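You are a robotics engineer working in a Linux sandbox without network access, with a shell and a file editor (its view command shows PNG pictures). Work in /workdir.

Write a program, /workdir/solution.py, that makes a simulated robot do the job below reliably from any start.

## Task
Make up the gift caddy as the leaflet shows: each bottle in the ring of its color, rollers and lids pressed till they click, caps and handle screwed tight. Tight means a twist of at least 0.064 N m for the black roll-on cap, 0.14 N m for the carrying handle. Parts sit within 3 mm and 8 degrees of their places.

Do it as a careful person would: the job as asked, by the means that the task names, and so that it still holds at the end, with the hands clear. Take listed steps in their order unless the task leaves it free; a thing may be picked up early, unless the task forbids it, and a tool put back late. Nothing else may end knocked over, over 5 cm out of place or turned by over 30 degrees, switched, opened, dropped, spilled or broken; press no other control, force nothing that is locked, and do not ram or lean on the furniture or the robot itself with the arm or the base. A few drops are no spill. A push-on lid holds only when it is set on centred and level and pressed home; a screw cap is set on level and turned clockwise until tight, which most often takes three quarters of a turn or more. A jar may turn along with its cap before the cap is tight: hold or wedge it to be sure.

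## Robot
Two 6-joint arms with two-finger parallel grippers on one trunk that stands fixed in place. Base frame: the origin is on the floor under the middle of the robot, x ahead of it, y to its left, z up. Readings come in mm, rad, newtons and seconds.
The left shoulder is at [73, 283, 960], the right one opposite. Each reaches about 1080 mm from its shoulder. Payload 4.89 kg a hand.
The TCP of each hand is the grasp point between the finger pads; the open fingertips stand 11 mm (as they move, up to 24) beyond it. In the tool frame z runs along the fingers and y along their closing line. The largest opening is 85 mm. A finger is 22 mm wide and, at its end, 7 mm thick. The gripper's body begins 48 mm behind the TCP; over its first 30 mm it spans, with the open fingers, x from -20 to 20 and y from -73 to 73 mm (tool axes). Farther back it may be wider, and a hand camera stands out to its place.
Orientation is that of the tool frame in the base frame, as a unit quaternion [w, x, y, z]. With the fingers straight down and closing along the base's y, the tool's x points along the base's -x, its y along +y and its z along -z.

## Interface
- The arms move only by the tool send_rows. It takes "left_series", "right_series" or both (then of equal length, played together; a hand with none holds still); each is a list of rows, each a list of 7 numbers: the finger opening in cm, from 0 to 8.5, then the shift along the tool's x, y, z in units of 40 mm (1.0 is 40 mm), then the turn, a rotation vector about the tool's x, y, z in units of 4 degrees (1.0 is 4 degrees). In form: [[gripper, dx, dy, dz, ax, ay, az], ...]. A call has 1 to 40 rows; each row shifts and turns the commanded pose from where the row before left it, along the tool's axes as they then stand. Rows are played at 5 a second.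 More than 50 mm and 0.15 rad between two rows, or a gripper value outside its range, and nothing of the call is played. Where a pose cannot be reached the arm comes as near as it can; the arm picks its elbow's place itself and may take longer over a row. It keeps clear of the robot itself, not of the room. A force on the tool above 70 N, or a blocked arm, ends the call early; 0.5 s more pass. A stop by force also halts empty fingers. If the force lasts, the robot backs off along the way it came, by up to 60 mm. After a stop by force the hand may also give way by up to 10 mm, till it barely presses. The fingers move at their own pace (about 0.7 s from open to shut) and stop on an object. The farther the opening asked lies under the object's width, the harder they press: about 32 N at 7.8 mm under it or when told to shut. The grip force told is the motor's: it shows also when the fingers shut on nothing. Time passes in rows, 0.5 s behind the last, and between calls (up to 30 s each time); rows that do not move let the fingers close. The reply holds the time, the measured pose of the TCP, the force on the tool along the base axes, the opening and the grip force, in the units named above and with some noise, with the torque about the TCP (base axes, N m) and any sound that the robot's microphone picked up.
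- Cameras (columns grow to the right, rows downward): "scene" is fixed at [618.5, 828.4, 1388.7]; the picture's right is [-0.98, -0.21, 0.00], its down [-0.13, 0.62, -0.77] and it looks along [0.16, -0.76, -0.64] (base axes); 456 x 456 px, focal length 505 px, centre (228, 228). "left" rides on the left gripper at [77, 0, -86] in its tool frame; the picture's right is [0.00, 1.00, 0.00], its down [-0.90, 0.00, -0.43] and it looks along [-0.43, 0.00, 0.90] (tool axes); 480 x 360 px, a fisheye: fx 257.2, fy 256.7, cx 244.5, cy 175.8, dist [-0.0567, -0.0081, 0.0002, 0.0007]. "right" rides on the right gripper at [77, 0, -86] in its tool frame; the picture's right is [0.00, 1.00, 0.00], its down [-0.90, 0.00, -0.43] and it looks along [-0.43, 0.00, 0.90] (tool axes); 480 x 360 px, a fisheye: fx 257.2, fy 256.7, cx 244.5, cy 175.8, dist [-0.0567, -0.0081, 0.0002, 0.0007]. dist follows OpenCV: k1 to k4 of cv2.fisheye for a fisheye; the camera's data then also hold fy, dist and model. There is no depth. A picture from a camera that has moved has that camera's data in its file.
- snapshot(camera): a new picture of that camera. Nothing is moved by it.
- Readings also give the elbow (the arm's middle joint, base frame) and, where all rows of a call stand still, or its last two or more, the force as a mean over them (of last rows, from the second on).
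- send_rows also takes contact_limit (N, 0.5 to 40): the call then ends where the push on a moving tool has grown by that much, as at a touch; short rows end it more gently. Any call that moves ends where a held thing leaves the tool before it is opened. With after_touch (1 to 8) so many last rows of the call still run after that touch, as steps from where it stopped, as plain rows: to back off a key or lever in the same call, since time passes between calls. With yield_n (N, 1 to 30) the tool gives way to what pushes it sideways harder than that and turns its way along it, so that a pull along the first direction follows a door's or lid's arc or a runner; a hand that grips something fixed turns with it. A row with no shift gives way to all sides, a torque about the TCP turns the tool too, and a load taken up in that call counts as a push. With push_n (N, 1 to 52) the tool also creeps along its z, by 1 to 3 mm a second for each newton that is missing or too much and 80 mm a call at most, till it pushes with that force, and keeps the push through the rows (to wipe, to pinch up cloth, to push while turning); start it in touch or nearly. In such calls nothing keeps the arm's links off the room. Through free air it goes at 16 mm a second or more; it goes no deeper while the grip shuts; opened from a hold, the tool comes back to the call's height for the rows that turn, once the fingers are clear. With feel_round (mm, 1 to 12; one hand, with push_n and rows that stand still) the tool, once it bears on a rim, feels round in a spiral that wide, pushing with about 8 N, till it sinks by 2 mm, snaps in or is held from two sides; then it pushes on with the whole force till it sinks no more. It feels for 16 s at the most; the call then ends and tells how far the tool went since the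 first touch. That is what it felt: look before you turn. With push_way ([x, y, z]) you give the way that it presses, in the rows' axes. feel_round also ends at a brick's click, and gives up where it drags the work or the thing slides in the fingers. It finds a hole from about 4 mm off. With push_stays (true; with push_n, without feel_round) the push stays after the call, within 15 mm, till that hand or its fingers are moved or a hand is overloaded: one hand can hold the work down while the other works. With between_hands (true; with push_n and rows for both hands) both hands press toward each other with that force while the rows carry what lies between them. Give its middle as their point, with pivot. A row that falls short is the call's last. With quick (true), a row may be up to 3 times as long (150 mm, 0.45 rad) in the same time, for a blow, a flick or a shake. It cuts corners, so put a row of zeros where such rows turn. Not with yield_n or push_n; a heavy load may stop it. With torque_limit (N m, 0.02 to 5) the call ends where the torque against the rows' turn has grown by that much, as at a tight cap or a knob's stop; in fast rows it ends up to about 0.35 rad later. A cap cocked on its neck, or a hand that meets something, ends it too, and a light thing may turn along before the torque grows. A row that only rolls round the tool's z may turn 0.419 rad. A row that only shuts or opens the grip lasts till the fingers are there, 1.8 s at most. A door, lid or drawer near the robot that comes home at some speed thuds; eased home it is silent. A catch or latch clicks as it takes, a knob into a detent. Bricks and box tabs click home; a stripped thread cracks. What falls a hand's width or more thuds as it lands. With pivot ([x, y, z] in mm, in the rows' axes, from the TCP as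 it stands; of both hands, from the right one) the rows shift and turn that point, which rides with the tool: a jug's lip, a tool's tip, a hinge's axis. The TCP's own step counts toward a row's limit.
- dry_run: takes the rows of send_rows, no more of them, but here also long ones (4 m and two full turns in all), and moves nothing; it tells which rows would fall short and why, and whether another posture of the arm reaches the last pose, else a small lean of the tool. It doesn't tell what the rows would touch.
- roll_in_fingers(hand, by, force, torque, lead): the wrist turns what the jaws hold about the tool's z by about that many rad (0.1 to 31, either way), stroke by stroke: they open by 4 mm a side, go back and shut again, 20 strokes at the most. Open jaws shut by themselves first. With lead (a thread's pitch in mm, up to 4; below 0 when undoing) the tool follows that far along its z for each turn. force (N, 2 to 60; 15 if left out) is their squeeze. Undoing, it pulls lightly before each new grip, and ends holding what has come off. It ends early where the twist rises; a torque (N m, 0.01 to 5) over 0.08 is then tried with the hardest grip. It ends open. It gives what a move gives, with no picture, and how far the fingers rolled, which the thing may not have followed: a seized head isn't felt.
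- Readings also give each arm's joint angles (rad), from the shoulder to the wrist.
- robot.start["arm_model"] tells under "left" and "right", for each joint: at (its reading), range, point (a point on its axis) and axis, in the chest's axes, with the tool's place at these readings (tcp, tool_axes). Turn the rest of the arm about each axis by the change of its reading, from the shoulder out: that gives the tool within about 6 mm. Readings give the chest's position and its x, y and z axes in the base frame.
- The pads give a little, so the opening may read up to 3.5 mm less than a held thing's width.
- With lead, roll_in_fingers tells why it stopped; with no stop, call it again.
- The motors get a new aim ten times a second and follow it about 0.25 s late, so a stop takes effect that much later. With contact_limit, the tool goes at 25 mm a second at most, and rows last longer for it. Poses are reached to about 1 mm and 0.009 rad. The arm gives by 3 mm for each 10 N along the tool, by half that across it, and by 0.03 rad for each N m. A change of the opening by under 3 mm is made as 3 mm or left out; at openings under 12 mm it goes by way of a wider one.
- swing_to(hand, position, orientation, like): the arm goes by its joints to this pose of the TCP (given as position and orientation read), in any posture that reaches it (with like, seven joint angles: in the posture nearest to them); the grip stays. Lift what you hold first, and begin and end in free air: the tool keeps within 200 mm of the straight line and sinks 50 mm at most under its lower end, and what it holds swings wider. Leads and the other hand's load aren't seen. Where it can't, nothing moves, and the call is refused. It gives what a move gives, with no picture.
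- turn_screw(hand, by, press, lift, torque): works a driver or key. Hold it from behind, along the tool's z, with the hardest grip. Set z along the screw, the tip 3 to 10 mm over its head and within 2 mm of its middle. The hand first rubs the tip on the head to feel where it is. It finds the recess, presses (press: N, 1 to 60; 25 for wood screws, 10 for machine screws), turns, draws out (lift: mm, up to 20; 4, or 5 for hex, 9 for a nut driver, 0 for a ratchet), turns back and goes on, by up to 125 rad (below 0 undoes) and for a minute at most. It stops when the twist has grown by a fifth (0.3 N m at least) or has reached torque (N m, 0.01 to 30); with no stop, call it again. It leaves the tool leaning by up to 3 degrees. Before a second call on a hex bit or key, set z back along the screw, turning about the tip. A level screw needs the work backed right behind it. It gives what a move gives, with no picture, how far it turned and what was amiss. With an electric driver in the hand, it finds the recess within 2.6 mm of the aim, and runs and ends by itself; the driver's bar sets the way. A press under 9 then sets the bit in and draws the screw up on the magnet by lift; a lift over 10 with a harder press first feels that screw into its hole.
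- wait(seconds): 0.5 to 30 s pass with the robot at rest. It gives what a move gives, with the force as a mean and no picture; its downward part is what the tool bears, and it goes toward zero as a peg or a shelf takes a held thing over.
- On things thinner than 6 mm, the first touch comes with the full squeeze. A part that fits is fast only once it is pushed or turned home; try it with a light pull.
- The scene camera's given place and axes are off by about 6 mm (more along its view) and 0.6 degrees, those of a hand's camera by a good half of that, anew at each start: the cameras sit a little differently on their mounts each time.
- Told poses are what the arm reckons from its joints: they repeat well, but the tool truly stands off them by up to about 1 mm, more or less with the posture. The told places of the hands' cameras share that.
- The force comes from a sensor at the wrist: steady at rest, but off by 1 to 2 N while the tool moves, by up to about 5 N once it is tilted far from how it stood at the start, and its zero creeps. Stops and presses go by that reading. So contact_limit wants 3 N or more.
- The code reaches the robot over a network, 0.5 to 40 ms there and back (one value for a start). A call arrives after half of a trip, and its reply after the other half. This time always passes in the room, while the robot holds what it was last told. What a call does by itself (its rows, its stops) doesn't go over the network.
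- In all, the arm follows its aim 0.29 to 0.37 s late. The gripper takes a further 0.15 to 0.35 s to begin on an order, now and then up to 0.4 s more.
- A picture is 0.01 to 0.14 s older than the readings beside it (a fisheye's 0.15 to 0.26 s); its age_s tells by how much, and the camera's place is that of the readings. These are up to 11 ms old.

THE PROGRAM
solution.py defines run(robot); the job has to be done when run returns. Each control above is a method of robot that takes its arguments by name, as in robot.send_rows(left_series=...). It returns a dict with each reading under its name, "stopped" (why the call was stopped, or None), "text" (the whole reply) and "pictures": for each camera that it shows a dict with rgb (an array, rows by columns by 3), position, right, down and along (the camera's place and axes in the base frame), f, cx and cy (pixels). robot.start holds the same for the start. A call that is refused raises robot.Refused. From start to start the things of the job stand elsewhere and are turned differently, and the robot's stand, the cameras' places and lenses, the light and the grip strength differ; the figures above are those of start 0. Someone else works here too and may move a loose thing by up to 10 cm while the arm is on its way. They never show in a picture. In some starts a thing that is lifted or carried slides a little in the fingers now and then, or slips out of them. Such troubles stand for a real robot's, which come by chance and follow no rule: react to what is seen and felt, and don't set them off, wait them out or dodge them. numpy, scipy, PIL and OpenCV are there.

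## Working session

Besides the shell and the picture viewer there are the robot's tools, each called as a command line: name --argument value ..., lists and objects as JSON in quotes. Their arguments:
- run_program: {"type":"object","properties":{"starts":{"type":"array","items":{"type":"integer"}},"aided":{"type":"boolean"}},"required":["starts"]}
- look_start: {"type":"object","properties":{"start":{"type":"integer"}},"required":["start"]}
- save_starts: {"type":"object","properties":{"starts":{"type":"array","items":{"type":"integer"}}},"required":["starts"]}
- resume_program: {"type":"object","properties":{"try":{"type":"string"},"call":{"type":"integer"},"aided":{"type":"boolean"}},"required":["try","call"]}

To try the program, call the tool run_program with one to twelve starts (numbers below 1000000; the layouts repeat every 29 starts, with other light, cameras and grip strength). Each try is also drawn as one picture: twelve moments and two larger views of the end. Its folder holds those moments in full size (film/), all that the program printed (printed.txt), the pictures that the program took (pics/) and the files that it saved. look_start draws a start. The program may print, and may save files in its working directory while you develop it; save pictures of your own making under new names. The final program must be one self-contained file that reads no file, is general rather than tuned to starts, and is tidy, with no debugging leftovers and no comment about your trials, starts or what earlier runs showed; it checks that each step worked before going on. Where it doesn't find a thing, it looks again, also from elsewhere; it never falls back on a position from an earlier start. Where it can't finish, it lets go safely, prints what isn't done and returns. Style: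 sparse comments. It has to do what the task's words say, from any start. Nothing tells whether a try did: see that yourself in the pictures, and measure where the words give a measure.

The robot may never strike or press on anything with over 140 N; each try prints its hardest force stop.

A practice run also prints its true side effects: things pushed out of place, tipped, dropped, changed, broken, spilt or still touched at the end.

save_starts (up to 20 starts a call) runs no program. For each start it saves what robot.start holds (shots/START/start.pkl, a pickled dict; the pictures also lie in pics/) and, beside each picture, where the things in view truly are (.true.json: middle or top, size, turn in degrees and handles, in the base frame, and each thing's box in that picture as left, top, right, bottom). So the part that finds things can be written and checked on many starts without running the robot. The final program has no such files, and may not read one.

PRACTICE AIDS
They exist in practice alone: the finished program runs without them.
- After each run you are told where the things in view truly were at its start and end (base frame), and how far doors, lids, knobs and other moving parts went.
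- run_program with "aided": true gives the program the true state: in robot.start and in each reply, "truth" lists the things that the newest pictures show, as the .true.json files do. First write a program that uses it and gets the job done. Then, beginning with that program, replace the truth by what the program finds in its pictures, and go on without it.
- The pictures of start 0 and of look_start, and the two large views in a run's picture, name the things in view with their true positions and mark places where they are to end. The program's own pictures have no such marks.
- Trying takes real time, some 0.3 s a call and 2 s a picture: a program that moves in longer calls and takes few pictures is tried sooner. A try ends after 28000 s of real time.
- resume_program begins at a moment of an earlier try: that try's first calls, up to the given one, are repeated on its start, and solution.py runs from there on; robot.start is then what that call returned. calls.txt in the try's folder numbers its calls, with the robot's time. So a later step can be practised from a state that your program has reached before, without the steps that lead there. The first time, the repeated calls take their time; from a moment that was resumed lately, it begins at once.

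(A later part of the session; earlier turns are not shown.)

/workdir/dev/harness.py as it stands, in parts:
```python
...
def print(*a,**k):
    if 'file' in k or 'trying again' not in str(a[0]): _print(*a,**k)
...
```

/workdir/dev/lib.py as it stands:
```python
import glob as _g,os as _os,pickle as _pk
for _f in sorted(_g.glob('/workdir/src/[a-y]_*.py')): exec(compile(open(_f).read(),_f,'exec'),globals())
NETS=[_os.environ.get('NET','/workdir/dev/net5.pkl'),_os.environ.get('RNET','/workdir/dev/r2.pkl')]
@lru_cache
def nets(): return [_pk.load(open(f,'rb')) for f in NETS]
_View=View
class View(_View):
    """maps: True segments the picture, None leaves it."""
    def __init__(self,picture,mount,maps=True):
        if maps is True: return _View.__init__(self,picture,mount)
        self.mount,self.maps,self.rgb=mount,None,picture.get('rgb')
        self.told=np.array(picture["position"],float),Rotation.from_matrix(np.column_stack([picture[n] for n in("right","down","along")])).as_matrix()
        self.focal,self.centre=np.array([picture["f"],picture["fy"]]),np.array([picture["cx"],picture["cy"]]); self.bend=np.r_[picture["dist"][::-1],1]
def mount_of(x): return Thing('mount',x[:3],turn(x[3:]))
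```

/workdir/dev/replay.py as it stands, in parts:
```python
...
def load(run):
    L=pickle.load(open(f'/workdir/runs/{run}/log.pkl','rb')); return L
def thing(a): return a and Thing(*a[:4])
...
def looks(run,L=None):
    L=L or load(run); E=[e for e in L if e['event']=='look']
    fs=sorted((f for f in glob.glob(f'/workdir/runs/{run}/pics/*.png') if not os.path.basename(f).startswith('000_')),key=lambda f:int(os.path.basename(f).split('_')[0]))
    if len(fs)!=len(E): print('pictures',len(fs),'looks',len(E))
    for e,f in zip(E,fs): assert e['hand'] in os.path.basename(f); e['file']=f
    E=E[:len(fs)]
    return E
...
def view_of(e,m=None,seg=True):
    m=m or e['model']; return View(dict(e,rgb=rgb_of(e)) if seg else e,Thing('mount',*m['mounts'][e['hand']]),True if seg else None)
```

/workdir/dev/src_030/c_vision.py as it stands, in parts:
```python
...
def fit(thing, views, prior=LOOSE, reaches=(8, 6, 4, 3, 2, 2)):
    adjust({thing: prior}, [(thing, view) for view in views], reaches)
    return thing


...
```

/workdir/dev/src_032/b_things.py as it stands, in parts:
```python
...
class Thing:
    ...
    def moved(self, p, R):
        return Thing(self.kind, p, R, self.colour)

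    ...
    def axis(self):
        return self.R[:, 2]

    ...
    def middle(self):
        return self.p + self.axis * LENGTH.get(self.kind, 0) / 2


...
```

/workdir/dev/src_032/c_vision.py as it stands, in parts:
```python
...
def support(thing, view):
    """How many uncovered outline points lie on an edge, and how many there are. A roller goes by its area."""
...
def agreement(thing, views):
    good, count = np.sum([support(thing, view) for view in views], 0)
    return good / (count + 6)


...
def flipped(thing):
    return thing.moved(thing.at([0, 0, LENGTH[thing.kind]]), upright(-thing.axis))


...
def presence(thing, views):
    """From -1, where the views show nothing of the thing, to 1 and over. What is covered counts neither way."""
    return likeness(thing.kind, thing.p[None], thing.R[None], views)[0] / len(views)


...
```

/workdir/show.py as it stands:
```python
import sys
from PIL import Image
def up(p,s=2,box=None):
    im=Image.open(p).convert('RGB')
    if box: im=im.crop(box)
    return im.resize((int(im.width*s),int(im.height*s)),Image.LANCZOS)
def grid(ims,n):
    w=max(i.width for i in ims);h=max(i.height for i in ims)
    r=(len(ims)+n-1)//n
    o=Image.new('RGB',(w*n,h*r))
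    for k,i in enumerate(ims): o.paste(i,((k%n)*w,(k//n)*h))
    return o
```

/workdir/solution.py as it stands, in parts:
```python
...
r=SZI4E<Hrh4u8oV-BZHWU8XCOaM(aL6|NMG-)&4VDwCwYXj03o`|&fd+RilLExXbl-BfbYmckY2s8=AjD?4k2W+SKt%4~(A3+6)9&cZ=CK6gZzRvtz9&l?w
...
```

```bash
cd /workdir/runs/032_start127; awk '$1>=629 && $1<=740' log.txt | cut -c1-170 | head -70; echo; awk '$1>=1560 && $1<=1610' log.txt | cut -c1-170 | head -30; cat ../../dev/tr.py ../../dev/evh.py
```

```text
 629.6    #341 press l [865.6, 10.5, 891.9] F [-0.24, 0.14, -0.26] Tz -0.01 w 0.0  
 629.6 -- citrus roller (84, 46) real 1119 cpu 77
 643.4 pick left roller [762.2, 379.0, 758.0] [-0.28, -0.96, 0.0] lean 15 open 34
 653.2  got 16.0
 663.1  gauge dp [0.98, 0.01, 0.75] da 0.0 target [0.45, 0.09] agree [0.75, 0.54, 0.67, 0.76]
 666.1  gauge dp [0.39, 0.02, 0.27] da 0.0 target [1.12, -0.34] agree [0.82, 0.01, 0.64, 0.77]
 670.2    #364 probe l [855.1, -41.5, 851.4] F [-1.92, 0.32, -1.02] Tz -0.01 w 15.7  
 672.2    #365 probe l [855.0, -41.9, 849.8] F [-2.44, 0.52, 4.21] Tz 0.01 w 15.7  
 673.0    #366 probe l [855.0, -41.8, 850.7] F [-1.9, 0.6, -0.9] Tz -0.06 w 15.7  
 674.2    #367 probe l [855.9, -41.3, 851.1] F [-1.81, 0.79, -0.71] Tz -0.08 w 15.7  
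 676.2    #368 probe l [856.1, -41.7, 849.6] F [-2.59, 0.93, 4.26] Tz -0.01 w 15.7  
 677.1    #369 probe l [856.0, -41.8, 850.8] F [-2.1, 0.2, -0.8] Tz -0.01 w 15.7  
 678.3    #370 probe l [854.4, -41.4, 851.2] F [-2.39, 0.26, -1.59] Tz 0.01 w 15.7  
 680.3    #371 probe l [854.6, -41.5, 849.6] F [-2.69, 0.76, 4.1] Tz -0.01 w 15.7  
 681.1    #372 probe l [854.6, -41.3, 850.5] F [-1.9, 0.2, -1.0] Tz -0.01 w 15.7  
 682.3    #373 probe l [854.9, -42.5, 850.9] F [-1.15, 0.74, -1.32] Tz -0.15 w 15.7  
 684.3    #374 probe l [855.1, -42.4, 849.8] F [-1.72, 1.21, 3.91] Tz -0.13 w 15.7  
 685.1    #375 probe l [854.9, -42.7, 850.6] F [-2.4, 0.3, -0.9] Tz 0.0 w 15.7  
 686.3    #376 probe l [855.7, -41.3, 850.7] F [-2.38, 0.78, -0.69] Tz -0.07 w 15.7  
 688.3    #377 probe l [855.4, -41.2, 849.6] F [-3.06, 0.98, 3.86] Tz -0.03 w 15.7  
 689.1    #378 probe l [855.7, -41.0, 850.5] F [-2.2, 0.6, -0.2] Tz -0.05 w 15.7  
 690.4    #379 probe l [854.6, -42.6, 851.6] F [-1.84, 0.43, -0.57] Tz -0.05 w 15.7  
 692.4    #380 probe l [854.3, -42.4, 849.8] F [-2.2, 1.44, 4.01] Tz -0.1 w 15.7  
 693.2    #381 probe l [854.3, -42.5, 850.4] F [-1.3, 1.0, -0.7] Tz -0.15 w 15.7  
 694.4    #382 probe l [854.7, -40.9, 850.7] F [-2.06, 0.32, -0.83] Tz -0.03 w 15.7  
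 696.4    #383 probe l [854.5, -41.0, 849.7] F [-1.96, 0.62, 4.28] Tz -0.04 w 15.7  
 697.2    #384 probe l [854.6, -41.0, 850.4] F [-2.2, -0.2, -0.7] Tz 0.05 w 15.7  
 698.4    #385 probe l [856.5, -42.2, 851.0] F [-1.74, 0.51, -0.69] Tz -0.06 w 15.7  
 700.4    #386 probe l [857.0, -42.0, 849.8] F [-1.66, 0.82, 3.81] Tz -0.05 w 15.7  
 701.2    #387 probe l [856.9, -41.9, 850.4] F [-2.4, 0.4, -1.4] Tz -0.02 w 15.7  
 702.5    #388 probe l [853.5, -41.5, 850.8] F [-1.27, 0.42, -0.76] Tz -0.08 w 15.7  
 704.5    #389 probe l [853.0, -40.9, 849.9] F [-1.81, 1.08, 3.5] Tz -0.06 w 15.7  
 705.3    #390 probe l [852.8, -40.9, 850.5] F [-1.9, 0.3, -0.6] Tz -0.02 w 15.7  
 706.5    #391 probe l [856.3, -42.9, 851.0] F [-2.27, -0.01, -0.74] Tz 0.0 w 15.7  
 708.5    #392 probe l [856.4, -42.9, 849.6] F [-2.01, 0.61, 5.45] Tz -0.02 w 15.7  
 709.3    #393 probe l [856.1, -43.0, 850.5] F [-2.3, 0.1, -0.8] Tz 0.02 w 15.7  
 710.5    #394 probe l [856.6, -41.7, 850.5] F [-1.55, 0.0, -1.3] Tz 0.0 w 15.7  
 712.5    #395 probe l [856.4, -41.1, 850.0] F [-1.98, 0.38, 5.52] Tz -0.03 w 15.7  
 713.3    #396 probe l [856.2, -41.3, 850.4] F [-2.1, 0.6, -0.9] Tz -0.06 w 15.7  
 714.5    #397 probe l [853.1, -41.6, 850.6] F [-1.92, 0.02, -0.39] Tz 0.04 w 15.7  
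 716.5    #398 probe l [852.9, -41.6, 850.1] F [-2.68, 0.6, 6.04] Tz 0.01 w 15.7  
 717.4    #399 probe l [852.9, -41.6, 850.3] F [-1.9, 0.3, 0.8] Tz -0.02 w 15.7  
 718.6    #400 probe l [854.1, -39.8, 850.2] F [-2.18, 0.71, -0.02] Tz -0.11 w 15.7  
 720.6    #401 probe l [853.8, -39.8, 849.7] F [-2.65, 1.23, 6.04] Tz -0.07 w 15.7  
 721.4    #402 probe l [853.9, -39.8, 849.8] F [-2.5, 1.0, 0.3] Tz -0.07 w 15.7  
 722.6    #403 probe l [854.4, -43.3, 850.5] F [-2.14, 0.79, -0.43] Tz -0.1 w 15.7  
 724.6    #404 probe l [854.1, -43.1, 849.8] F [-2.36, 1.12, 5.51] Tz -0.07 w 15.7  
 725.4    #405 probe l [854.1, -43.1, 849.9] F [-1.8, 0.8, 0.3] Tz -0.08 w 15.7  
 726.6    #406 probe l [855.4, -39.9, 850.4] F [-2.01, -0.44, 0.29] Tz 0.06 w 15.7  
 728.6    #407 probe l [854.9, -40.7, 849.9] F [-2.33, -1.25, 4.9] Tz 0.03 w 15.7  
 729.5    #408 probe l [855.3, -39.5, 850.5] F [-2.3, -0.4, 0.7] Tz 0.04 w 15.7  
 730.7    #409 probe l [856.8, -42.5, 850.4] F [-2.41, 0.88, -1.03] Tz -0.11 w 15.7  
 732.7    #410 probe l [856.6, -42.7, 849.9] F [-2.54, 1.33, 5.64] Tz -0.1 w 15.7  
 733.5    #411 probe l [856.6, -42.7, 850.0] F [-2.1, 0.8, 0.0] Tz -0.08 w 15.7  
 734.7    #412 probe l [857.0, -41.1, 850.2] F [-1.71, 0.07, 0.08] Tz -0.05 w 15.7  
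 736.7    #413 probe l [856.9, -42.0, 849.9] F [-2.01, -0.57, 5.96] Tz -0.04 w 15.7  
 737.5    #414 probe l [857.3, -41.5, 849.9] F [-2.0, 0.2, 0.4] Tz -0.07 w 15.7  
 737.5 TROUBLE the roller does not find its seat

1562.9 pick right roller [689.2, 90.8, 751.0] [-0.0, -0.0, 1.0] lean 0 open 34
1573.1  got 16.0
1583.2  gauge dp [0.13, -0.0, 0.12] da 0.0 target [-0.46, 0.12] agree [0.85, 0.22, 0.7, 0.72]
1586.1  gauge dp [-0.08, -0.0, 0.03] da 0.0 target [-0.05, -0.19] agree [0.86, 0.42, 0.77, 0.72]
1590.2    #1001 probe r [873.9, -46.2, 859.4] F [0.41, 0.94, -0.31] Tz 0.0 w 16.0  
1592.2    #1002 probe r [873.9, -46.1, 856.7] F [-0.01, 0.29, 3.43] Tz 0.01 w 16.0  
1593.0    #1003 probe r [874.0, -46.3, 858.8] F [0.6, 0.0, -0.7] Tz 0.02 w 16.0  
1594.3    #1004 probe r [873.5, -47.7, 858.8] F [0.35, 0.6, -0.41] Tz 0.02 w 16.0  
1596.3    #1005 probe r [873.6, -47.6, 856.7] F [0.1, 0.12, 3.51] Tz 0.01 w 16.0  
1597.1    #1006 probe r [873.6, -47.4, 858.7] F [0.4, 0.6, -0.6] Tz 0.0 w 16.0  
1598.3    #1007 probe r [873.4, -45.3, 859.5] F [0.73, 0.27, -0.69] Tz 0.03 w 16.0  
1600.3    #1008 probe r [873.6, -45.4, 856.7] F [0.07, 0.17, 3.77] Tz 0.03 w 16.0  
1601.1    #1009 probe r [873.7, -45.4, 859.0] F [0.6, 0.4, 0.0] Tz 0.02 w 16.0  
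1602.3    #1010 probe r [873.3, -46.8, 859.2] F [0.54, 0.65, -0.44] Tz 0.0 w 16.0  
1604.3    #1011 probe r [873.3, -46.9, 856.7] F [0.11, 0.4, 3.23] Tz 0.01 w 16.0  
1605.1    #1012 probe r [873.2, -47.0, 859.8] F [0.5, 0.4, -0.3] Tz 0.02 w 16.0  
1606.3    #1013 probe r [874.6, -47.1, 859.8] F [0.14, 0.74, -0.17] Tz 0.04 w 16.0  
1608.4    #1014 probe r [874.6, -47.3, 856.7] F [0.17, 0.72, 2.6] Tz 0.0 w 16.0  
1609.2    #1015 probe r [874.7, -47.4, 859.6] F [0.9, 0.4, -0.4] Tz 0.0 w 16.0  
# python tr.py run name : how the truth of a thing changes over the looks
import sys
from replay import *
L=load(sys.argv[1]); last={}
for e in L:
    for t in (e.get('truth') or []) if e['event']=='look' else []:
        if any(n in t['name'] for n in sys.argv[2:]):
            k=np.r_[t['centre'],t.get('tilt',0)/2,t['yaw']*('caddy' in t['name'])]
            if t['name'] not in last or abs(k-last[t['name']]).max()>3: print('%.0f'%e['t'],e['tag'],t['name'],t['centre'],t.get('tilt'),t['yaw']); last[t['name']]=k
# the gauge views of some carries (start@time of pick), with the nominal load's outline: green found, red not
import sys
from evg import *
from show import grid
ims=[]
for a in sys.argv[1:]:
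    s,t=a.split('@'); run=[r for r in os.listdir('/workdir/runs') if r.endswith('start'+s)][-1]
    c=min(cases([run]),key=lambda c:abs(c['t']-float(t))); two=c['steps'][0]; j=job_at(two[0]); h=j.hands[c['hand']=='right']; h.load=c['nom']; j.link.readings.update(two[1]['state']); part=h.carried()
    for e in two:
        v=view_of(e); size=300; span=LENGTH[part.kind]/2+RADIUS[part.kind]+5; m=part.middle
        z=unit(m-v.eye); x=unit(np.cross(v.axes[:,1],z)); y=np.cross(z,x); g=(np.arange(size)+.5-size/2)*2*span/size; d=norm(m-v.eye)
        uv=v.pixels(m+g[None,:,None]*x+g[:,None,None]*y).astype(np.float32); b=cv2.remap(v.rgb,uv,None,cv2.INTER_CUBIC)
        for n,col in((part.kind,(255,255,0)),('face',(0,255,255)),('colour',(255,0,255))):
            k=cv2.remap(v.maps[n],uv/2-.25,None,cv2.INTER_LINEAR)>127; cv2.drawContours(b,cv2.findContours(k.astype(np.uint8),cv2.RETR_LIST,cv2.CHAIN_APPROX_NONE)[0],-1,col,1)
        E=edges(part,v,3); Q=E.points-v.eye; u=np.c_[Q@x,Q@y]/(Q@z)[:,None]*d*size/2/span+size/2-.5
        for q,f,mi,hid in zip(np.rint(u).astype(int),E.found,E.miss,E.hidden): cv2.circle(b,tuple(map(int,q)),2,(90,90,255) if hid else (0,255,0) if f and abs(mi)<1.5 else (255,0,0),-1)
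        cv2.putText(b,'%s %.2f'%(a,agreement(part,[v])),(2,12),0,.45,(255,255,255),1); ims.append(Image.fromarray(b))
grid(ims,4).save('/workdir/v/a.png')
```

```bash
cd /workdir/dev; export OPENBLAS_NUM_THREADS=1; python tr.py 032_start127 citrus | head -20; cat replay.py; cat pk.py | head -40; ls ../runs/032_start127
```

```text
2 survey citrus roll-on bottle [968.0, 353.0, 753.0] 90 91.0
376 fetch citrus roll-on bottle [670.0, -20.0, 753.0] 90 44.0
404 insert citrus roll-on bottle [874.0, -48.0, 827.0] 180 -154.0
406 insert citrus roll-on bottle [873.0, -46.0, 807.0] 180 -154.0
419 insert citrus roll-on bottle [874.0, -46.0, 786.0] 180 -154.0
from lib import *
import pickle,json,glob,os
from PIL import Image
START=pickle.load(open(sorted(glob.glob('/workdir/shots/*/start.pkl'))[0],'rb'))
def load(run):
    L=pickle.load(open(f'/workdir/runs/{run}/log.pkl','rb')); return L
def thing(a): return a and Thing(*a[:4])
class FakeRobot:
    class Refused(Exception): pass
    def __init__(s,state): s.start=dict(START); s.start.update(state)
def job_at(e):
    j=Job(FakeRobot(e['state'])); m=e['model']; s=j.scene
    s.caddy=thing(m['caddy']); s.boards=[*map(thing,m['boards'])]; s.leaflet=thing(m['leaflet']); s.loose={thing(a):1. for a in m['loose']}
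    s.seated={Site(*k):v.copy() for k,v in m['seated'].items()}; s.bounds=m['bounds']; j.done={Site(*k) for k in m['done']}
    s.bare=m.get('bare')
    for h in j.hands: h.load=thing(m['loads'][h.name]); h.mount.p,h.mount.R=m['mounts'][h.name]
    return j
def looks(run,L=None):
    L=L or load(run); E=[e for e in L if e['event']=='look']
    fs=sorted((f for f in glob.glob(f'/workdir/runs/{run}/pics/*.png') if not os.path.basename(f).startswith('000_')),key=lambda f:int(os.path.basename(f).split('_')[0]))
    if len(fs)!=len(E): print('pictures',len(fs),'looks',len(E))
    for e,f in zip(E,fs): assert e['hand'] in os.path.basename(f); e['file']=f
    E=E[:len(fs)]
    return E
def rgb_of(e): return np.array(Image.open(e['file']).convert('RGB'))
def view_of(e,m=None,seg=True):
    m=m or e['model']; return View(dict(e,rgb=rgb_of(e)) if seg else e,Thing('mount',*m['mounts'][e['hand']]),True if seg else None)
# the three looks before some picks
import sys
from ev import *
ims=[]
for a in sys.argv[1:]:
    s,t=a.split('@'); run=[r for r in os.listdir('/workdir/runs') if r.endswith('start'+s)][-1]; L=load(run); E=looks(run,L)
    i=min((k for k,e in enumerate(L) if e['event']=='pick'),key=lambda k:abs(L[k]['t']-float(t))); part=thing(L[i]['part'])
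    for e in [e for e in L[:i] if e['event']=='look'][-3:]: ims.append(panel(e,L[i],200,float(os.environ.get('S',22)),part.middle))
grid(ims,3).save('/workdir/v/a.png')
calls.txt
film
film.png
log.pkl
log.txt
pics
printed.txt
solution.py
```

```bash
cd /workdir; cat src/c_vision.py
```

```text
# ---------------------------------------------------------------- seeing

PIXEL = 1 / 257


@lru_cache
def nets():
    """The layers of the two nets. Each is stored as its shape, a scale and a bias for each output, and a byte a weight."""
    data, layers = io.BytesIO(lzma.decompress(base64.b85decode("".join(WEIGHTS.split())))), []
    while head := data.read(4):
        inputs, outputs = map(int, np.frombuffer(head, "<u2"))
        scale, bias = np.frombuffer(data.read(8 * outputs), "<f4").reshape(2, outputs)
        layers.append((np.frombuffer(data.read(inputs * outputs), "i1").reshape(inputs, outputs) * scale, bias))
    return layers[:19], layers[19:]


def convolve(x, layers):
    weights, bias = next(layers)
    if len(weights) > x.shape[2]:
        rows, columns, _ = x.shape
        x = np.pad(x, ((1, 1), (1, 1), (0, 0)))
        x = np.concatenate([x[i:i + rows, j:j + columns] for i in range(3) for j in range(3)], 2)
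    return (x.reshape(-1, len(weights)) @ weights + bias).reshape(*x.shape[:2], -1)


def refine(x, layers):
    x = np.maximum(x, 0)
    return x + np.maximum(convolve(x, layers), 0)


def encode(x, layers, depth):
    levels = []
    for _ in range(depth):
        x = refine(convolve(np.concatenate([x[i::2, j::2] for i in (0, 1) for j in (0, 1)], 2), layers), layers)
        levels.append(x)
    return levels


def segment(rgb):
    """A small U-Net: for each channel, the share of each 2 x 2 pixels that shows it, from 0 to 255."""
    layers, (rows, columns, _) = iter(nets()[0]), rgb.shape
    *levels, x = encode(np.pad(rgb, ((0, -rows % 32), (0, -columns % 32), (0, 0))).astype(np.float32) / 64 - 2, layers, 5)
    for skipped in levels[::-1]:
        x = refine(skipped + convolve(x, layers).repeat(2, 0).repeat(2, 1), layers)
    shares = 255 / (1 + np.exp(-np.clip(convolve(x, layers)[:rows // 2, :columns // 2], -20, 20)))
    return {name: np.rint(shares[..., i]).astype(np.uint8) for i, name in enumerate(CHANNELS)}


Sighting = namedtuple("Sighting", "shift axis shift_spread axis_spread")


def sight_roller(point, view):
    """The second net: how far a roller lies beside the line of sight to a point, and its axis. It looks both ways up."""
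    frame, steps, found = upright(unit(point - view.eye)), (np.arange(64) - 31.5) * 0.6, []
    at = view.pixels(point + steps[:, None] * frame[:, 0] + steps[:, None, None] * frame[:, 1])
    crop = cv2.remap(view.rgb, at.astype(np.float32), None, cv2.INTER_CUBIC).astype(np.float32)
    crop = (crop - 0.7 * crop.mean((0, 1))) / 48
    for way in (1, -1):
        layers = iter(nets()[1])
        found.append(convolve(encode(crop[::way, ::way], layers, 6)[-1], layers)[0, 0] * np.r_[[way] * 4, 1, 1, 1])
    mean = np.mean(found, 0)
    return Sighting(frame[:, :2] @ mean[:2], frame @ unit(mean[2:5]), *np.exp(mean[5:]))


class View:
    """A picture of a hand's camera. The mount is the camera's true pose, seen from its told one."""

    def __init__(self, picture, mount):
        self.mount, self.rgb = mount, np.ascontiguousarray(picture["rgb"])
        axes = np.column_stack([picture[name] for name in ("right", "down", "along")])
        self.told = np.array(picture["position"], float), Rotation.from_matrix(axes).as_matrix()
        self.focal, self.centre = np.array([picture["f"], picture["fy"]]), np.array([picture["cx"], picture["cy"]])
        self.bend = np.r_[picture["dist"][::-1], 1]
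        self.maps = segment(self.rgb)
        self.maps.update(colour=self.either(COLOURS), cover=self.either(PARTS + ("robot",)))

    def either(self, channels):
        return np.minimum(sum(self.maps[name].astype(int) for name in channels), 255).astype(np.uint8)

    @property
    def eye(self):
        return self.told[0] + self.told[1] @ self.mount.p

    @property
    def axes(self):
        return self.told[1] @ self.mount.R

    def pixels(self, points):
        seen = (points - self.eye) @ self.axes
        off = np.hypot(seen[..., 0], seen[..., 1]) + 1e-9
        angle = np.minimum(np.arctan2(off, seen[..., 2]), 1.6)
        return seen[..., :2] * (angle * np.polyval(self.bend, angle ** 2) / off)[..., None] * self.focal + self.centre

    def rays(self, pixels):
        flat = (np.asarray(pixels, float) - self.centre) / self.focal
        angle = off = norm(flat)[..., None] + 1e-9
        for _ in range(8):
            angle = off / np.polyval(self.bend, np.minimum(angle, 1.5) ** 2)
        return np.concatenate([flat * np.sin(angle) / off, np.cos(angle)], -1) @ self.axes.T

    def read(self, points, *channels):
        """The channels' shares at these points. What lies off the picture counts as covered."""
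        at = (self.pixels(points) / 2 - 0.25).astype(np.float32).reshape(-1, points.shape[-2], 2)
        return [cv2.remap(self.maps[name], at, None, cv2.INTER_LINEAR, borderValue=255 * (name == "cover"))
                .reshape(points.shape[:-1]) / 255 for name in channels]


def shows(patch, p, R, eye):
    """Whether the patch, at one or many poses, faces the eye well enough."""
    sight = unit(eye - p - R @ patch.inner.mean(0))
    return patch.facing * dot(sight, R[..., 2]) > 0.25 * abs(patch.facing) - 1e-9


def outline(thing, patch, eye):
    """Points on the patch's outline as the eye sees it, with the outward normals there."""
    hulls = []
    for piece in patch.pieces:
        corners = thing.at(piece) - eye
        seen = corners @ upright(unit(corners.mean(0)))
        if seen[:, 2].min() > 5:
            order = cv2.convexHull((seen[:, :2] / seen[:, 2:]).astype(np.float32), returnPoints=False)[:, 0]
            corners = corners[np.r_[order, order[0]]]
            hulls.append((corners, unit(np.cross(corners[1:], corners[:-1]))))
    points, normals = [np.zeros((0, 3))], [np.zeros((0, 3))]
    for corners, sides in hulls:
        run = np.r_[0, np.cumsum(norm(np.diff(unit(corners), axis=0)))]
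        count = int(np.clip(run[-1] / PIXEL / 3, 10, 80))
        at = np.interp((np.arange(count) + 0.5) / count * run[-1], run, np.arange(len(run)))
        side = at.astype(int)
        spots = corners[side] + (at - side)[:, None] * (corners[side + 1] - corners[side])
        free = spots[:, 2] + eye[2] > thing.hidden_below
        for _, others in hulls:
            if others is not sides:
                free &= ((spots + 0.5 * sides[side]) @ others.T).max(1) > 0
        points.append(spots[free] + eye)
        normals.append(sides[side][free])
    return np.vstack(points), np.vstack(normals)


Edges = namedtuple("Edges", "points normals miss pixel found hidden")


def edges(thing, view, reach):
    """For each outline point, how many pixels farther out the picture's edge lies."""
    steps, rows = np.arange(-reach - 2, reach + 3), [(*np.zeros((2, 0, 3)), *np.zeros((4, 0), bool))]
    for part in SHAPES[thing.kind]:
        points, normals = outline(thing, part, view.eye) if shows(part, thing.p, thing.R, view.eye) else ((), ())
        if not len(points):
            continue
        pixel = norm(points - view.eye) * PIXEL
        lines = points[:, None] + (normals * pixel[:, None])[:, None] * steps[:, None]
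        share, cover, own = view.read(lines, part.channel, "cover", SHAPES[thing.kind][0].channel)
        if thing.kind in PARTS:
            cover = cover - own
        elif thing.kind == "pad":
            cover = cover - view.read(lines, "robot")[0]
        falls = (share[:, 1:-2] >= 0.5) & (share[:, 2:-1] < 0.5)
        i, j = np.arange(len(points)), 1 + np.where(falls, abs(steps[1:-2] + 0.5), np.inf).argmin(1)
        found = falls.any(1)
        miss = steps[j] + (share[i, j] - 0.5) / np.maximum(share[i, j] - share[i, j + 1], 0.01)
        hidden = np.where(found, cover[i, j + 2], cover[:, reach + 2]) > 0.5
        rows.append((points, normals, np.where(found, miss, reach), pixel, found, hidden))
    return Edges(*map(np.concatenate, zip(*rows)))


def slack(shift, tilt, spin=None):
    """How firmly a pose is known: its spread in mm and rad, as weights."""
    spread = np.r_[np.broadcast_to(shift, 3), tilt, tilt, tilt if spin is None else spin]
    return np.diag(spread ** -2.0)


LOOSE = slack(30, 1.0)
ON_TABLE = slack((50, 50, 0.7), 1e-4, 1.0)
FIXED = slack(1e-3, 1e-5)
MOUNT = slack((4, 4, 7), 0.008)


def misses(thing, view, reach):
    """Points of the thing, each with a direction, how far along it the view puts the point, and a weight."""
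    if thing.kind == "roller":
        # The axis is told by a point far out on it. Edges are many and err together, so these few weigh more.
        seen, lever, sides = sight_roller(thing.middle, view), 1000, np.array(across(unit(thing.middle - view.eye)))
        normals, angle = np.array(across(thing.axis)), np.arccos(np.clip(dot(seen.axis, thing.axis), -1, 1))
        spreads = np.repeat([seen.shift_spread, lever * seen.axis_spread], 2)
        return (thing.middle + np.outer([0, 0, lever, lever], thing.axis), np.vstack([sides, normals]),
                np.r_[sides @ seen.shift, lever * angle * unit(normals @ seen.axis)],
                4 / spreads ** 2 / (1 + (seen.axis_spread / 0.15) ** 4))
    seen = edges(thing, view, reach)
    weights = seen.found * np.where(seen.hidden, 0.15, 1) / (1 + (seen.miss / (0.4 * reach)) ** 2) ** 2
    return seen.points, seen.normals, seen.miss * seen.pixel, weights / seen.pixel ** 2


def adjust(priors, pairs, reaches):
    """Moves things and mounts till the things of the (thing, view) pairs lie where the views show them.

    The priors tell what may move, and how firmly it is held to its present pose.
    """
    slot = {thing: np.arange(6) + 6 * i for i, thing in enumerate(priors)}
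    first = {thing: (thing.middle, thing.R) for thing in priors}
    for reach in reaches:
        normal = block_diag(*priors.values())
        pull = normal @ np.concatenate([np.r_[middle - thing.middle, turn_of(R @ thing.R.T)]
                                        for thing, (middle, R) in first.items()])
        for thing, view in pairs:
            points, normals, miss, weights = misses(thing, view, reach)
            index, slopes = slot[thing], [normals, np.cross(points - thing.middle, normals)]
            if view.mount in slot:
                index = np.r_[index, slot[view.mount]]
                slopes += [-normals @ view.axes, np.cross(normals, points - view.eye) @ view.axes]
            slopes = np.hstack(slopes)
            normal[np.ix_(index, index)] += slopes.T * weights @ slopes
            pull[index] += slopes.T * weights @ miss
        step = np.linalg.solve(normal, pull)
        for thing in priors:
            change, middle = step[slot[thing]], thing.middle
            thing.R = turn(change[3:]) @ thing.R
            thing.p = thing.p + middle + change[:3] - thing.middle


def fit(thing, views, prior=LOOSE, reaches=(8, 6, 4, 3, 2, 2)):
    adjust({thing: prior}, [(thing, view) for view in views], reaches)
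    return thing


def support(thing, view):
    """How many uncovered outline points lie on an edge, and how many there are. A roller goes by its area."""
    if thing.kind == "roller":
        share, cover = np.mean(view.read(thing.at(SHAPES["roller"][0].inner), "roller", "cover"), 1)
        seen = sight_roller(thing.middle, view)
        doubt = (norm(seen.shift) / 3) ** 4 + (norm(seen.axis - thing.axis) / 0.5) ** 4 + (seen.axis_spread / 0.25) ** 4
        return 40 * share / (1 + doubt), 40 * (1 - cover + share)
    seen = edges(thing, view, 3)
    good = seen.found / (1 + (seen.miss / 1.5) ** 4)
    return (good * ~seen.hidden).sum(), (~seen.hidden).sum()


def agreement(thing, views):
    good, count = np.sum([support(thing, view) for view in views], 0)
    return good / (count + 6)


def likeness(kind, p, R, views):
    """A quick score of many poses, by what shows at points inside the thing."""
    total = np.zeros(len(p))
    for part in SHAPES[kind]:
        points = p[:, None] + part.inner @ np.swapaxes(R, 1, 2)
        for view in views:
            share, cover, own = view.read(points, part.channel, "cover", SHAPES[kind][0].channel)
            cover = np.maximum(cover - own * (kind in PARTS), 0)
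            total += (2 * share + np.minimum(cover, 1 - share) - 1).mean(1) * shows(part, p, R, view.eye) * (
                1 if part is SHAPES[kind][0] else 0.3)
    return total


def blobs(view, channel, known):
    """The rays through the patches of a channel that the known things do not explain."""
    mask = (view.maps[channel] > 127).astype(np.uint8)
    for thing in known:
        for piece in SHAPES[thing.kind][0].pieces:
            hull = cv2.convexHull(np.rint(view.pixels(thing.at(piece)) / 2).astype(np.int32))
            cv2.fillConvexPoly(mask, hull, 0)
            cv2.polylines(mask, [hull], True, 0, 2)
    _, _, boxes, centres = cv2.connectedComponentsWithStats(mask)
    return [(box[4], view.rays(centre * 2 + 0.5)) for box, centre in zip(boxes[1:], centres[1:]) if box[4] > 10]


AXES = np.array([upright(heading(yaw) * np.sin(tilt) + UP * np.cos(tilt))
                 for tilt, count in ((0, 1), (20, 6), (62, 12), (90, 24), (125, 8), (180, 1))
                 for tilt in [rad(tilt)] for yaw in np.arange(count) * 2 * np.pi / count])


def flipped(thing):
    return thing.moved(thing.at([0, 0, LENGTH[thing.kind]]), upright(-thing.axis))


def facing(point, views, most=6):
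    """The nearest views in which nothing of the robot hides the point."""
    point = np.asarray(point, float)[None]
    clear = [view for view in views if view.read(point, "cover", "robot")[1][0] < 0.5
             and dot(unit(point[0] - view.eye), view.axes[:, 2]) > 0.6
             and (abs(view.pixels(point[0]) - view.centre) < view.centre).all()]
    return sorted(clear, key=lambda view: norm(view.eye - point[0]))[:most]


def presence(thing, views):
    """From -1, where the views show nothing of the thing, to 1 and over. What is covered counts neither way."""
    return likeness(thing.kind, thing.p[None], thing.R[None], views)[0] / len(views)


def merit(thing, views):
    return agreement(thing, views) + presence(thing, views) / 2


def part_near(kind, middles, views):
    """The pose that best explains the views among those round the given middles."""
    middles = np.asarray(middles)
    for spread in (RADIUS[kind] / 2 + LENGTH[kind] / 8, 0):
        R = np.tile(AXES, (len(middles), 1, 1))
        p = middles.repeat(len(AXES), 0) - R[..., 2] * LENGTH[kind] / 2
        score = likeness(kind, p, R, views)
        best = score.argmax()
        steps = np.array(list(itertools.product((-1, 0, 1), (-1, 0, 1), [0])))
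        middles = p[best] + R[best, :, 2] * LENGTH[kind] / 2 + steps * spread
    tries = []
    for i in np.argsort(-score):
        if len(tries) < 3 and all(abs(dot(R[i, :, 2], other.axis)) < 0.85 for other in tries):
            tries.append(Thing(kind, p[i], R[i]))
    best = max((fit(thing, views, reaches=(10, 7, 5, 3)) for thing in tries), key=lambda thing: merit(thing, views))
    return max((fit(thing, views) for thing in (best, flipped(best))), key=lambda thing: merit(thing, views))


def overlap(thing, other):
    if thing.kind != other.kind:
        return False
    return norm(thing.middle - other.middle) < max(RADIUS[thing.kind] * 1.2, LENGTH[thing.kind] / 4)


def find_parts(kind, views, known=(), wanted=lambda point: True):
    """All parts of a kind that at least two views agree on, with their merits."""
    found, tried = {}, []
    while True:
        leads = []
        for view in views:
            for area, ray in blobs(view, kind, [*known, *found]):
                line = view.eye + ray * ((TABLE + np.arange(8, 40 + LENGTH[kind], 7) - view.eye[2]) / ray[2])[:, None]
                if ray[2] < -0.3 and wanted(line[2]) and all(norm(line - point).min() > 8 for point in tried):
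                    leads.append((area * min(norm(line[2] - view.eye), 300) ** 2, line))
        if not leads or len(tried) > 40:
            return found
        line = max(leads, key=lambda lead: lead[0])[1]
        tried.append(line[2])
        near = facing(line[2], views)
        if len(near) < 2:
            continue
        thing = part_near(kind, line, near)
        witnesses = sum(good > 0.5 * count > 3 for good, count in (support(thing, view) for view in near))
        if witnesses > 1 and thing.middle[2] > TABLE and not any(overlap(thing, other) for other in [*known, *found]):
            found[thing] = merit(thing, near)


def colour_votes(points, views):
    return sum(np.mean(view.read(points, *COLOURS), 1) for view in views)


def find_flat(kind, views, within):
    """A thing that stands flat on the table, searched for over a box of x and y."""
    spacing, count = 30, 24
    (x0, x1), (y0, y1) = within
    places = np.array(list(itertools.product(np.arange(x0, x1, spacing), np.arange(y0, y1, spacing), [TABLE])))
    turns = turn(UP * (np.arange(count) * 2 * np.pi / count)[:, None])
    own = SHAPES[kind][0]
    corners = np.vstack(own.pieces)
    probes = np.vstack([corners * [0.8, 0.8, 1], corners * [0.8, 0, 1], corners * [0, 0.8, 1], own.inner])
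    score = sum(view.read(places[:, None] + probes * [0.6, 0.6, 1], own.channel)[0].mean(1) for view in views)
    places = places[np.argsort(-score)[:25]]
    p, R = places.repeat(count, 0), np.tile(turns, (len(places), 1, 1))
    score = sum(view.read(p[:, None] + probes @ np.swapaxes(R, 1, 2), own.channel)[0].mean(1) for view in views)
    first = fit(Thing(kind, p[score.argmax()], R[score.argmax()]), views, ON_TABLE, (30, 20, 14, 10))
    tries = [fit(first.moved(first.p, first.R @ quarter), views, ON_TABLE, (20, 14, 10, 6, 4, 3))
             for quarter in turns[::count // 4]]
    return max(tries, key=lambda thing: merit(thing, views))
```

```bash
cd /workdir/dev; export OPENBLAS_NUM_THREADS=1; cat ../src/b_things.py; cat ev.py | head -40; S=55 python pk.py 127@383 127@338
```

```text
# ---------------------------------------------------------------- the things

TABLE = 740.0
COLOURS = ("lavender", "green", "rose", "citrus")
PARTS = ("bottle", "roller", "cap", "pot", "lid", "dipper", "handle")
CHANNELS = PARTS + ("robot", "caddy", "stand", "board", "leaflet", "table", "face", "hollow") + COLOURS

# The convex sections of each part, as (height, radius) pairs.
PROFILES = {
    "bottle": [[(0, 13), (57, 13), (62, 8)], [(62, 8), (74, 8)]],
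    "roller": [[(0, 5.8), (8, 5.8)], [(8, 8), (17.5, 8), (21, 3.6), (22, 1.5)]],
    "cap": [[(0, 12.7), (31, 12.7)]],
    "pot": [[(0, 22), (35, 22)]],
    "lid": [[(0, 24.5), (12, 24.5)]],
    "dipper": [[(0, 4.6), (62, 4.6)], [(62, 6), (63.5, 11), (84.5, 11), (89, 3)]],
    "handle": [[(0, 3.9), (10, 3.9)], [(10, 8.5), (14, 8.5), (17, 6)], [(17, 6), (112, 6)],
               [(112, 7), (118, 15), (131, 15), (135, 10)]],
}
LENGTH = {kind: sections[-1][-1][0] for kind, sections in PROFILES.items()}
RADIUS = {kind: max(r for section in sections for _, r in section) for kind, sections in PROFILES.items()}

CADDY_SIZE, BOARD_SIZE = (115, 78, 24.8), (120, 114, 10)
RINGS = [(x, 46) for x in (-84, -28, 28, 84)]
WELLS = [(x, -46) for x in (-72, 0, 72)]
DIPPER_HOLE, INSERT = (92, -3), (0, 0)
HOLES = [(at, 13.55) for at in RINGS] + [(at, 22.5) for at in WELLS] + [(DIPPER_HOLE, 5), (INSERT, 4)]
# The stands on the two boards: place, radius and height.
STANDS = {
    "bottle board": [((x, y), r, h) for x, r, h in ((-75, 11, 12), (78, 17.5, 6)) for y in (-84, -28, 28, 84)],
    "pot board": [((85, 50), 12.5, 28), ((85, -50), 13, 20)],
}
LEAFLET = [(0, 0), (141, 266), (190, 0)]
LEAFLET_HALF_WIDTH = 210

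# What the net marks in one channel: a union of convex pieces. A flat one shows from the side it faces.
Patch = namedtuple("Patch", "channel pieces facing inner")


def patch(channel, pieces, facing=0):
    pieces = [np.array(piece, float) for piece in pieces]
    mixes = [np.random.default_rng(0).dirichlet(np.full(len(piece), 2.0 / len(piece)), 12) for piece in pieces]
    return Patch(channel, pieces, facing, np.vstack([mix @ piece for mix, piece in zip(mixes, pieces)]))


def lathe(section, at=(0, 0)):
    spokes = heading(np.arange(24) * np.pi / 12) * 1.005
    return np.vstack([spokes * radius + [*at, height] for height, radius in section])


def block(x, y, *heights):
    return list(itertools.product((-x, x), (-y, y), heights))


def disc(channel, height, radius, facing=1):
    return patch(channel, [lathe([(height, radius)])], facing)


SHAPES = {kind: [patch(kind, map(lathe, sections))] for kind, sections in PROFILES.items()}
SHAPES["bottle"] += [patch("colour", [lathe([(19.5, 13), (53, 13)])]), disc("face", 74, 8)]
SHAPES["roller"] += [patch("face", [lathe([(18.5, 5), (21, 3.6), (22, 1.5)])], 1), disc("hollow", 0, 5.8, -1)]
SHAPES["cap"] += [disc("face", 31, 12.7), disc("hollow", 0, 10, -1)]
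SHAPES["pot"] += [disc("hollow", 35, 20)]
SHAPES["lid"] += [disc("face", 12, 24.5), disc("hollow", 0, 22.5, -1)]
SHAPES["caddy"] = [
    patch("caddy", [block(*CADDY_SIZE, 0)]), patch("face", [block(*CADDY_SIZE)], 1),
    patch("colour", [lathe([(CADDY_SIZE[2], 19.5)], at) for at in RINGS], 1),
    patch("hollow", [lathe([(CADDY_SIZE[2], radius)], at) for at, radius in HOLES], 1)]
SHAPES.update({name: [
    patch("board", [block(*BOARD_SIZE, 0)]),
    patch("stand", [lathe([(BOARD_SIZE[2], r), (BOARD_SIZE[2] + h, r)], at) for at, r, h in stands])]
    for name, stands in STANDS.items()})
SHAPES["leaflet"] = [patch("leaflet", [[(x, y * LEAFLET_HALF_WIDTH, z) for x, z in LEAFLET for y in (-1, 1)]])]
PAD_OUTLINE = [(PAD_HALF_WIDTH, -PAD_LENGTH), (PAD_HALF_WIDTH, -5), (9.5, -1.9), (6, -0.5)]
SHAPES["pad"] = [patch("face", [[(side * x, y, z) for side in (-1, 1) for x, z in PAD_OUTLINE for y in (-0.6, 0.6)]])]


def upright(axis):
    return np.column_stack([*across(axis), axis])


class Thing:
    def __init__(self, kind, p, R, colour=None, hidden_below=0.0):
        self.kind, self.p, self.R = kind, np.array(p, float), R
        self.colour, self.hidden_below = colour, hidden_below

    def moved(self, p, R):
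        return Thing(self.kind, p, R, self.colour)

    def at(self, local):
        return self.p + np.asarray(local, float) @ self.R.T

    def local(self, points):
        return (points - self.p) @ self.R

    @property
    def axis(self):
        return self.R[:, 2]

    @property
    def middle(self):
        return self.p + self.axis * LENGTH.get(self.kind, 0) / 2


def pads(p, R, opening):
    """The rubber faces of the two fingers."""
    return [Thing("pad", p + R @ [0, side * (opening / 2 + 0.8), fingertip(opening)], R) for side in (-1, 1)]
# python ev.py run t0 t1 [cols] : the looks between two times; raw crop | net | model, round the load (or the picture's middle)
import sys
from replay import *
from label import PAL
from show import grid
def panel(e,after,size=220,span=32,centre=None):
    v=view_of(e); rgb=rgb_of(e); m=after['model']; j=job_at(dict(after,state=e['state']))
    loads=[h.carried() for h in j.hands if h.load]
    c=centre if centre is not None else loads[0].middle if loads else v.eye+v.axes[:,2]*170
    z=unit(c-v.eye); x=unit(np.cross(v.axes[:,1],z)); y=np.cross(z,x); g=(np.arange(size)+.5-size/2)*2*span/size
    P=c+g[None,:,None]*x+g[:,None,None]*y; uv=v.pixels(P).astype(np.float32); im=cv2.remap(rgb,uv,None,cv2.INTER_CUBIC); im=np.ascontiguousarray((255*(im/255.)**.8).astype(np.uint8))
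    b=im.copy(); d=norm(c-v.eye)
    for n in PARTS+('face','hollow'):
        k=cv2.remap(v.maps[n],uv/2-.25,None,cv2.INTER_LINEAR)>127; cv2.drawContours(b,cv2.findContours(k.astype(np.uint8),cv2.RETR_LIST,cv2.CHAIN_APPROX_NONE)[0],-1,PAL[n] if n!='face' else (0,255,0),1)
    for t in loads+[j.scene.seat(s) for s in j.scene.seated]+list(j.scene.loose):
        if norm(t.middle-c)>span*2+40: continue
        Q=outline(t,SHAPES[t.kind][0],v.eye)[0]-v.eye; u=np.c_[Q@x,Q@y]/(Q@z)[:,None]*d*size/2/span+size/2-.5
        for q in np.rint(u).astype(int): cv2.circle(b,tuple(map(int,q)),1,(255,255,0),-1)
    cv2.putText(im,'%.0f %s %s'%(e['t'],e['hand'][0],e['tag']),(2,12),0,.42,(255,255,255),1)
    return Image.fromarray(np.hstack([im,b]))
if __name__=='__main__':
    run=sys.argv[1]; L=load(run); E=looks(run,L); t0,t1=map(float,sys.argv[2:4]); span=float(os.environ.get('S',32)); C=os.environ.get('C'); ims=[]
    for e in E:
        if t0<=e['t']<=t1:
            i=[k for k,x in enumerate(L) if x is e][0]; after=next(x for x in L[i+1:] if x['event']!='look' and (x['event']!='read_load' or e['tag']=='pick'))
            if after['t']>e['t']+2: after=e
            ims.append(panel(e,after,span=span,centre=C and np.array(eval(C),float) if C else None))
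            h=[h for h in HANDS if e['model']['loads'][h]]
            if h:
                k=e['model']['loads'][h[0]][0]; c=job_at(dict(after,state=e['state'])).hands[h[0]=='right']
                if c.load: c=c.carried(); print('%.0f'%e['t'],e['hand'],c.middle.round(1),c.axis.round(2),[(t['centre'],t['tilt']) for t in e['truth'] if t['name'].endswith(k) and norm(t['centre']-c.middle)<50])
    grid(ims[:16],int(sys.argv[4]) if len(sys.argv)>4 else 3).save('/workdir/v/a.png')
```

View /workdir/v/a.png

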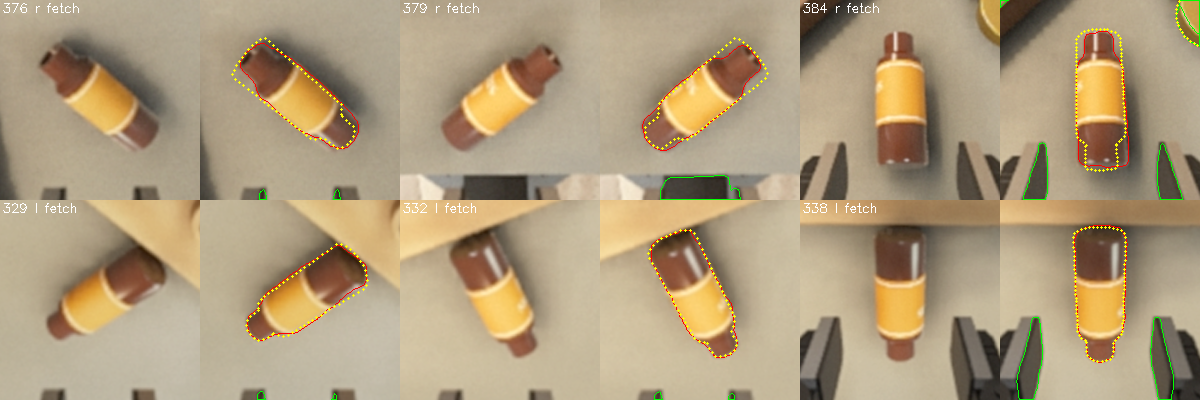

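```bash
cd /workdir/dev; export OPENBLAS_NUM_THREADS=1; cat lib.py; cat > fl.py <<'E'
# direction scores of parts at picks
import sys
from replay import *
for a in sys.argv[1:]:
    s,t=a.split('@'); run=[r for r in os.listdir('/workdir/runs') if r.endswith('start'+s)][-1]; L=load(run); E=looks(run,L)
    i=min((k for k,e in enumerate(L) if e['event']=='pick'),key=lambda k:abs(L[k]['t']-float(t))); part=thing(L[i]['part'])
    V=[view_of(e) for e in [e for e in L[:i] if e['event']=='look'][-3:]]
    for n in (2,3):
      for th in (part.moved(part.p,part.R),flipped(part)):
        fit(th,V[:n]); print(n,th.middle.round(1),th.axis.round(2),'agree %.2f pres %.2f'%(agreement(th,V[:n]),presence(th,V[:n])),[np.round(support(th,v)) for v in V[:n]])
E
python fl.py 127@383 127@338; NET=net6.pkl python fl.py 127@383 127@338
```

```text
import glob as _g,os as _os,pickle as _pk
for _f in sorted(_g.glob('/workdir/src/[a-y]_*.py')): exec(compile(open(_f).read(),_f,'exec'),globals())
NETS=[_os.environ.get('NET','/workdir/dev/net5.pkl'),_os.environ.get('RNET','/workdir/dev/r2.pkl')]
@lru_cache
def nets(): return [_pk.load(open(f,'rb')) for f in NETS]
_View=View
class View(_View):
    """maps: True segments the picture, None leaves it."""
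    def __init__(self,picture,mount,maps=True):
        if maps is True: return _View.__init__(self,picture,mount)
        self.mount,self.maps,self.rgb=mount,None,picture.get('rgb')
        self.told=np.array(picture["position"],float),Rotation.from_matrix(np.column_stack([picture[n] for n in("right","down","along")])).as_matrix()
        self.focal,self.centre=np.array([picture["f"],picture["fy"]]),np.array([picture["cx"],picture["cy"]]); self.bend=np.r_[picture["dist"][::-1],1]
def mount_of(x): return Thing('mount',x[:3],turn(x[3:]))
2 [669.3 -19.5 752.2] [-0.7   0.72  0.06] agree 0.62 pres 1.17 [array([ 73., 112.]), array([ 71., 113.])]
2 [670.2 -20.6 751.6] [ 0.7  -0.71  0.02] agree 0.67 pres 0.84 [array([ 82., 126.]), array([ 91., 126.])]
3 [669.7 -19.8 752.8] [-0.7   0.71  0.08] agree 0.58 pres 1.11 [array([ 70., 113.]), array([ 70., 113.]), array([ 80., 146.])]
3 [670.8 -21.2 752.8] [ 0.71 -0.7   0.01] agree 0.69 pres 0.92 [array([ 76., 126.]), array([ 89., 127.]), array([114., 146.])]
2 [968.8 351.9 752.9] [1.   0.02 0.03] agree 0.72 pres 1.08 [array([ 76., 109.]), array([ 85., 108.])]
2 [966.3 351.7 753.1] [-1.   -0.01  0.03] agree 0.46 pres 0.83 [array([ 53., 121.]), array([ 63., 121.])]
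3 [968.6 352.2 753.4] [1.   0.01 0.01] agree 0.73 pres 1.09 [array([ 72., 108.]), array([ 85., 108.]), array([106., 138.])]
3 [965.4 352.2 754.1] [-1.   -0.01  0.06] agree 0.47 pres 0.83 [array([ 53., 122.]), array([ 63., 122.]), array([ 76., 156.])]
2 [669.2 -19.4 752.2] [-0.7   0.71  0.05] agree 0.62 pres 1.17 [array([ 72., 112.]), array([ 71., 113.])]
2 [670.4 -20.5 751.7] [ 0.69 -0.72  0.02] agree 0.67 pres 0.82 [array([ 85., 125.]), array([ 88., 126.])]
3 [669.6 -19.8 752.9] [-0.7   0.71  0.08] agree 0.57 pres 1.11 [array([ 67., 113.]), array([ 68., 113.]), array([ 80., 145.])]
3 [670.8 -21.2 752.6] [ 0.71 -0.7   0.01] agree 0.68 pres 0.90 [array([ 81., 127.]), array([ 83., 126.]), array([113., 145.])]
2 [968.8 351.9 752.9] [1.   0.01 0.03] agree 0.72 pres 1.07 [array([ 73., 108.]), array([ 87., 108.])]
2 [966.  351.6 753.5] [-1.   -0.02  0.03] agree 0.47 pres 0.82 [array([ 57., 122.]), array([ 61., 122.])]
3 [968.5 352.1 753.6] [1.   0.01 0.  ] agree 0.73 pres 1.09 [array([ 66., 106.]), array([ 87., 108.]), array([109., 138.])]
3 [965.5 352.1 753.9] [-1.   -0.02  0.06] agree 0.46 pres 0.83 [array([ 54., 122.]), array([ 61., 121.]), array([ 73., 156.])]
```

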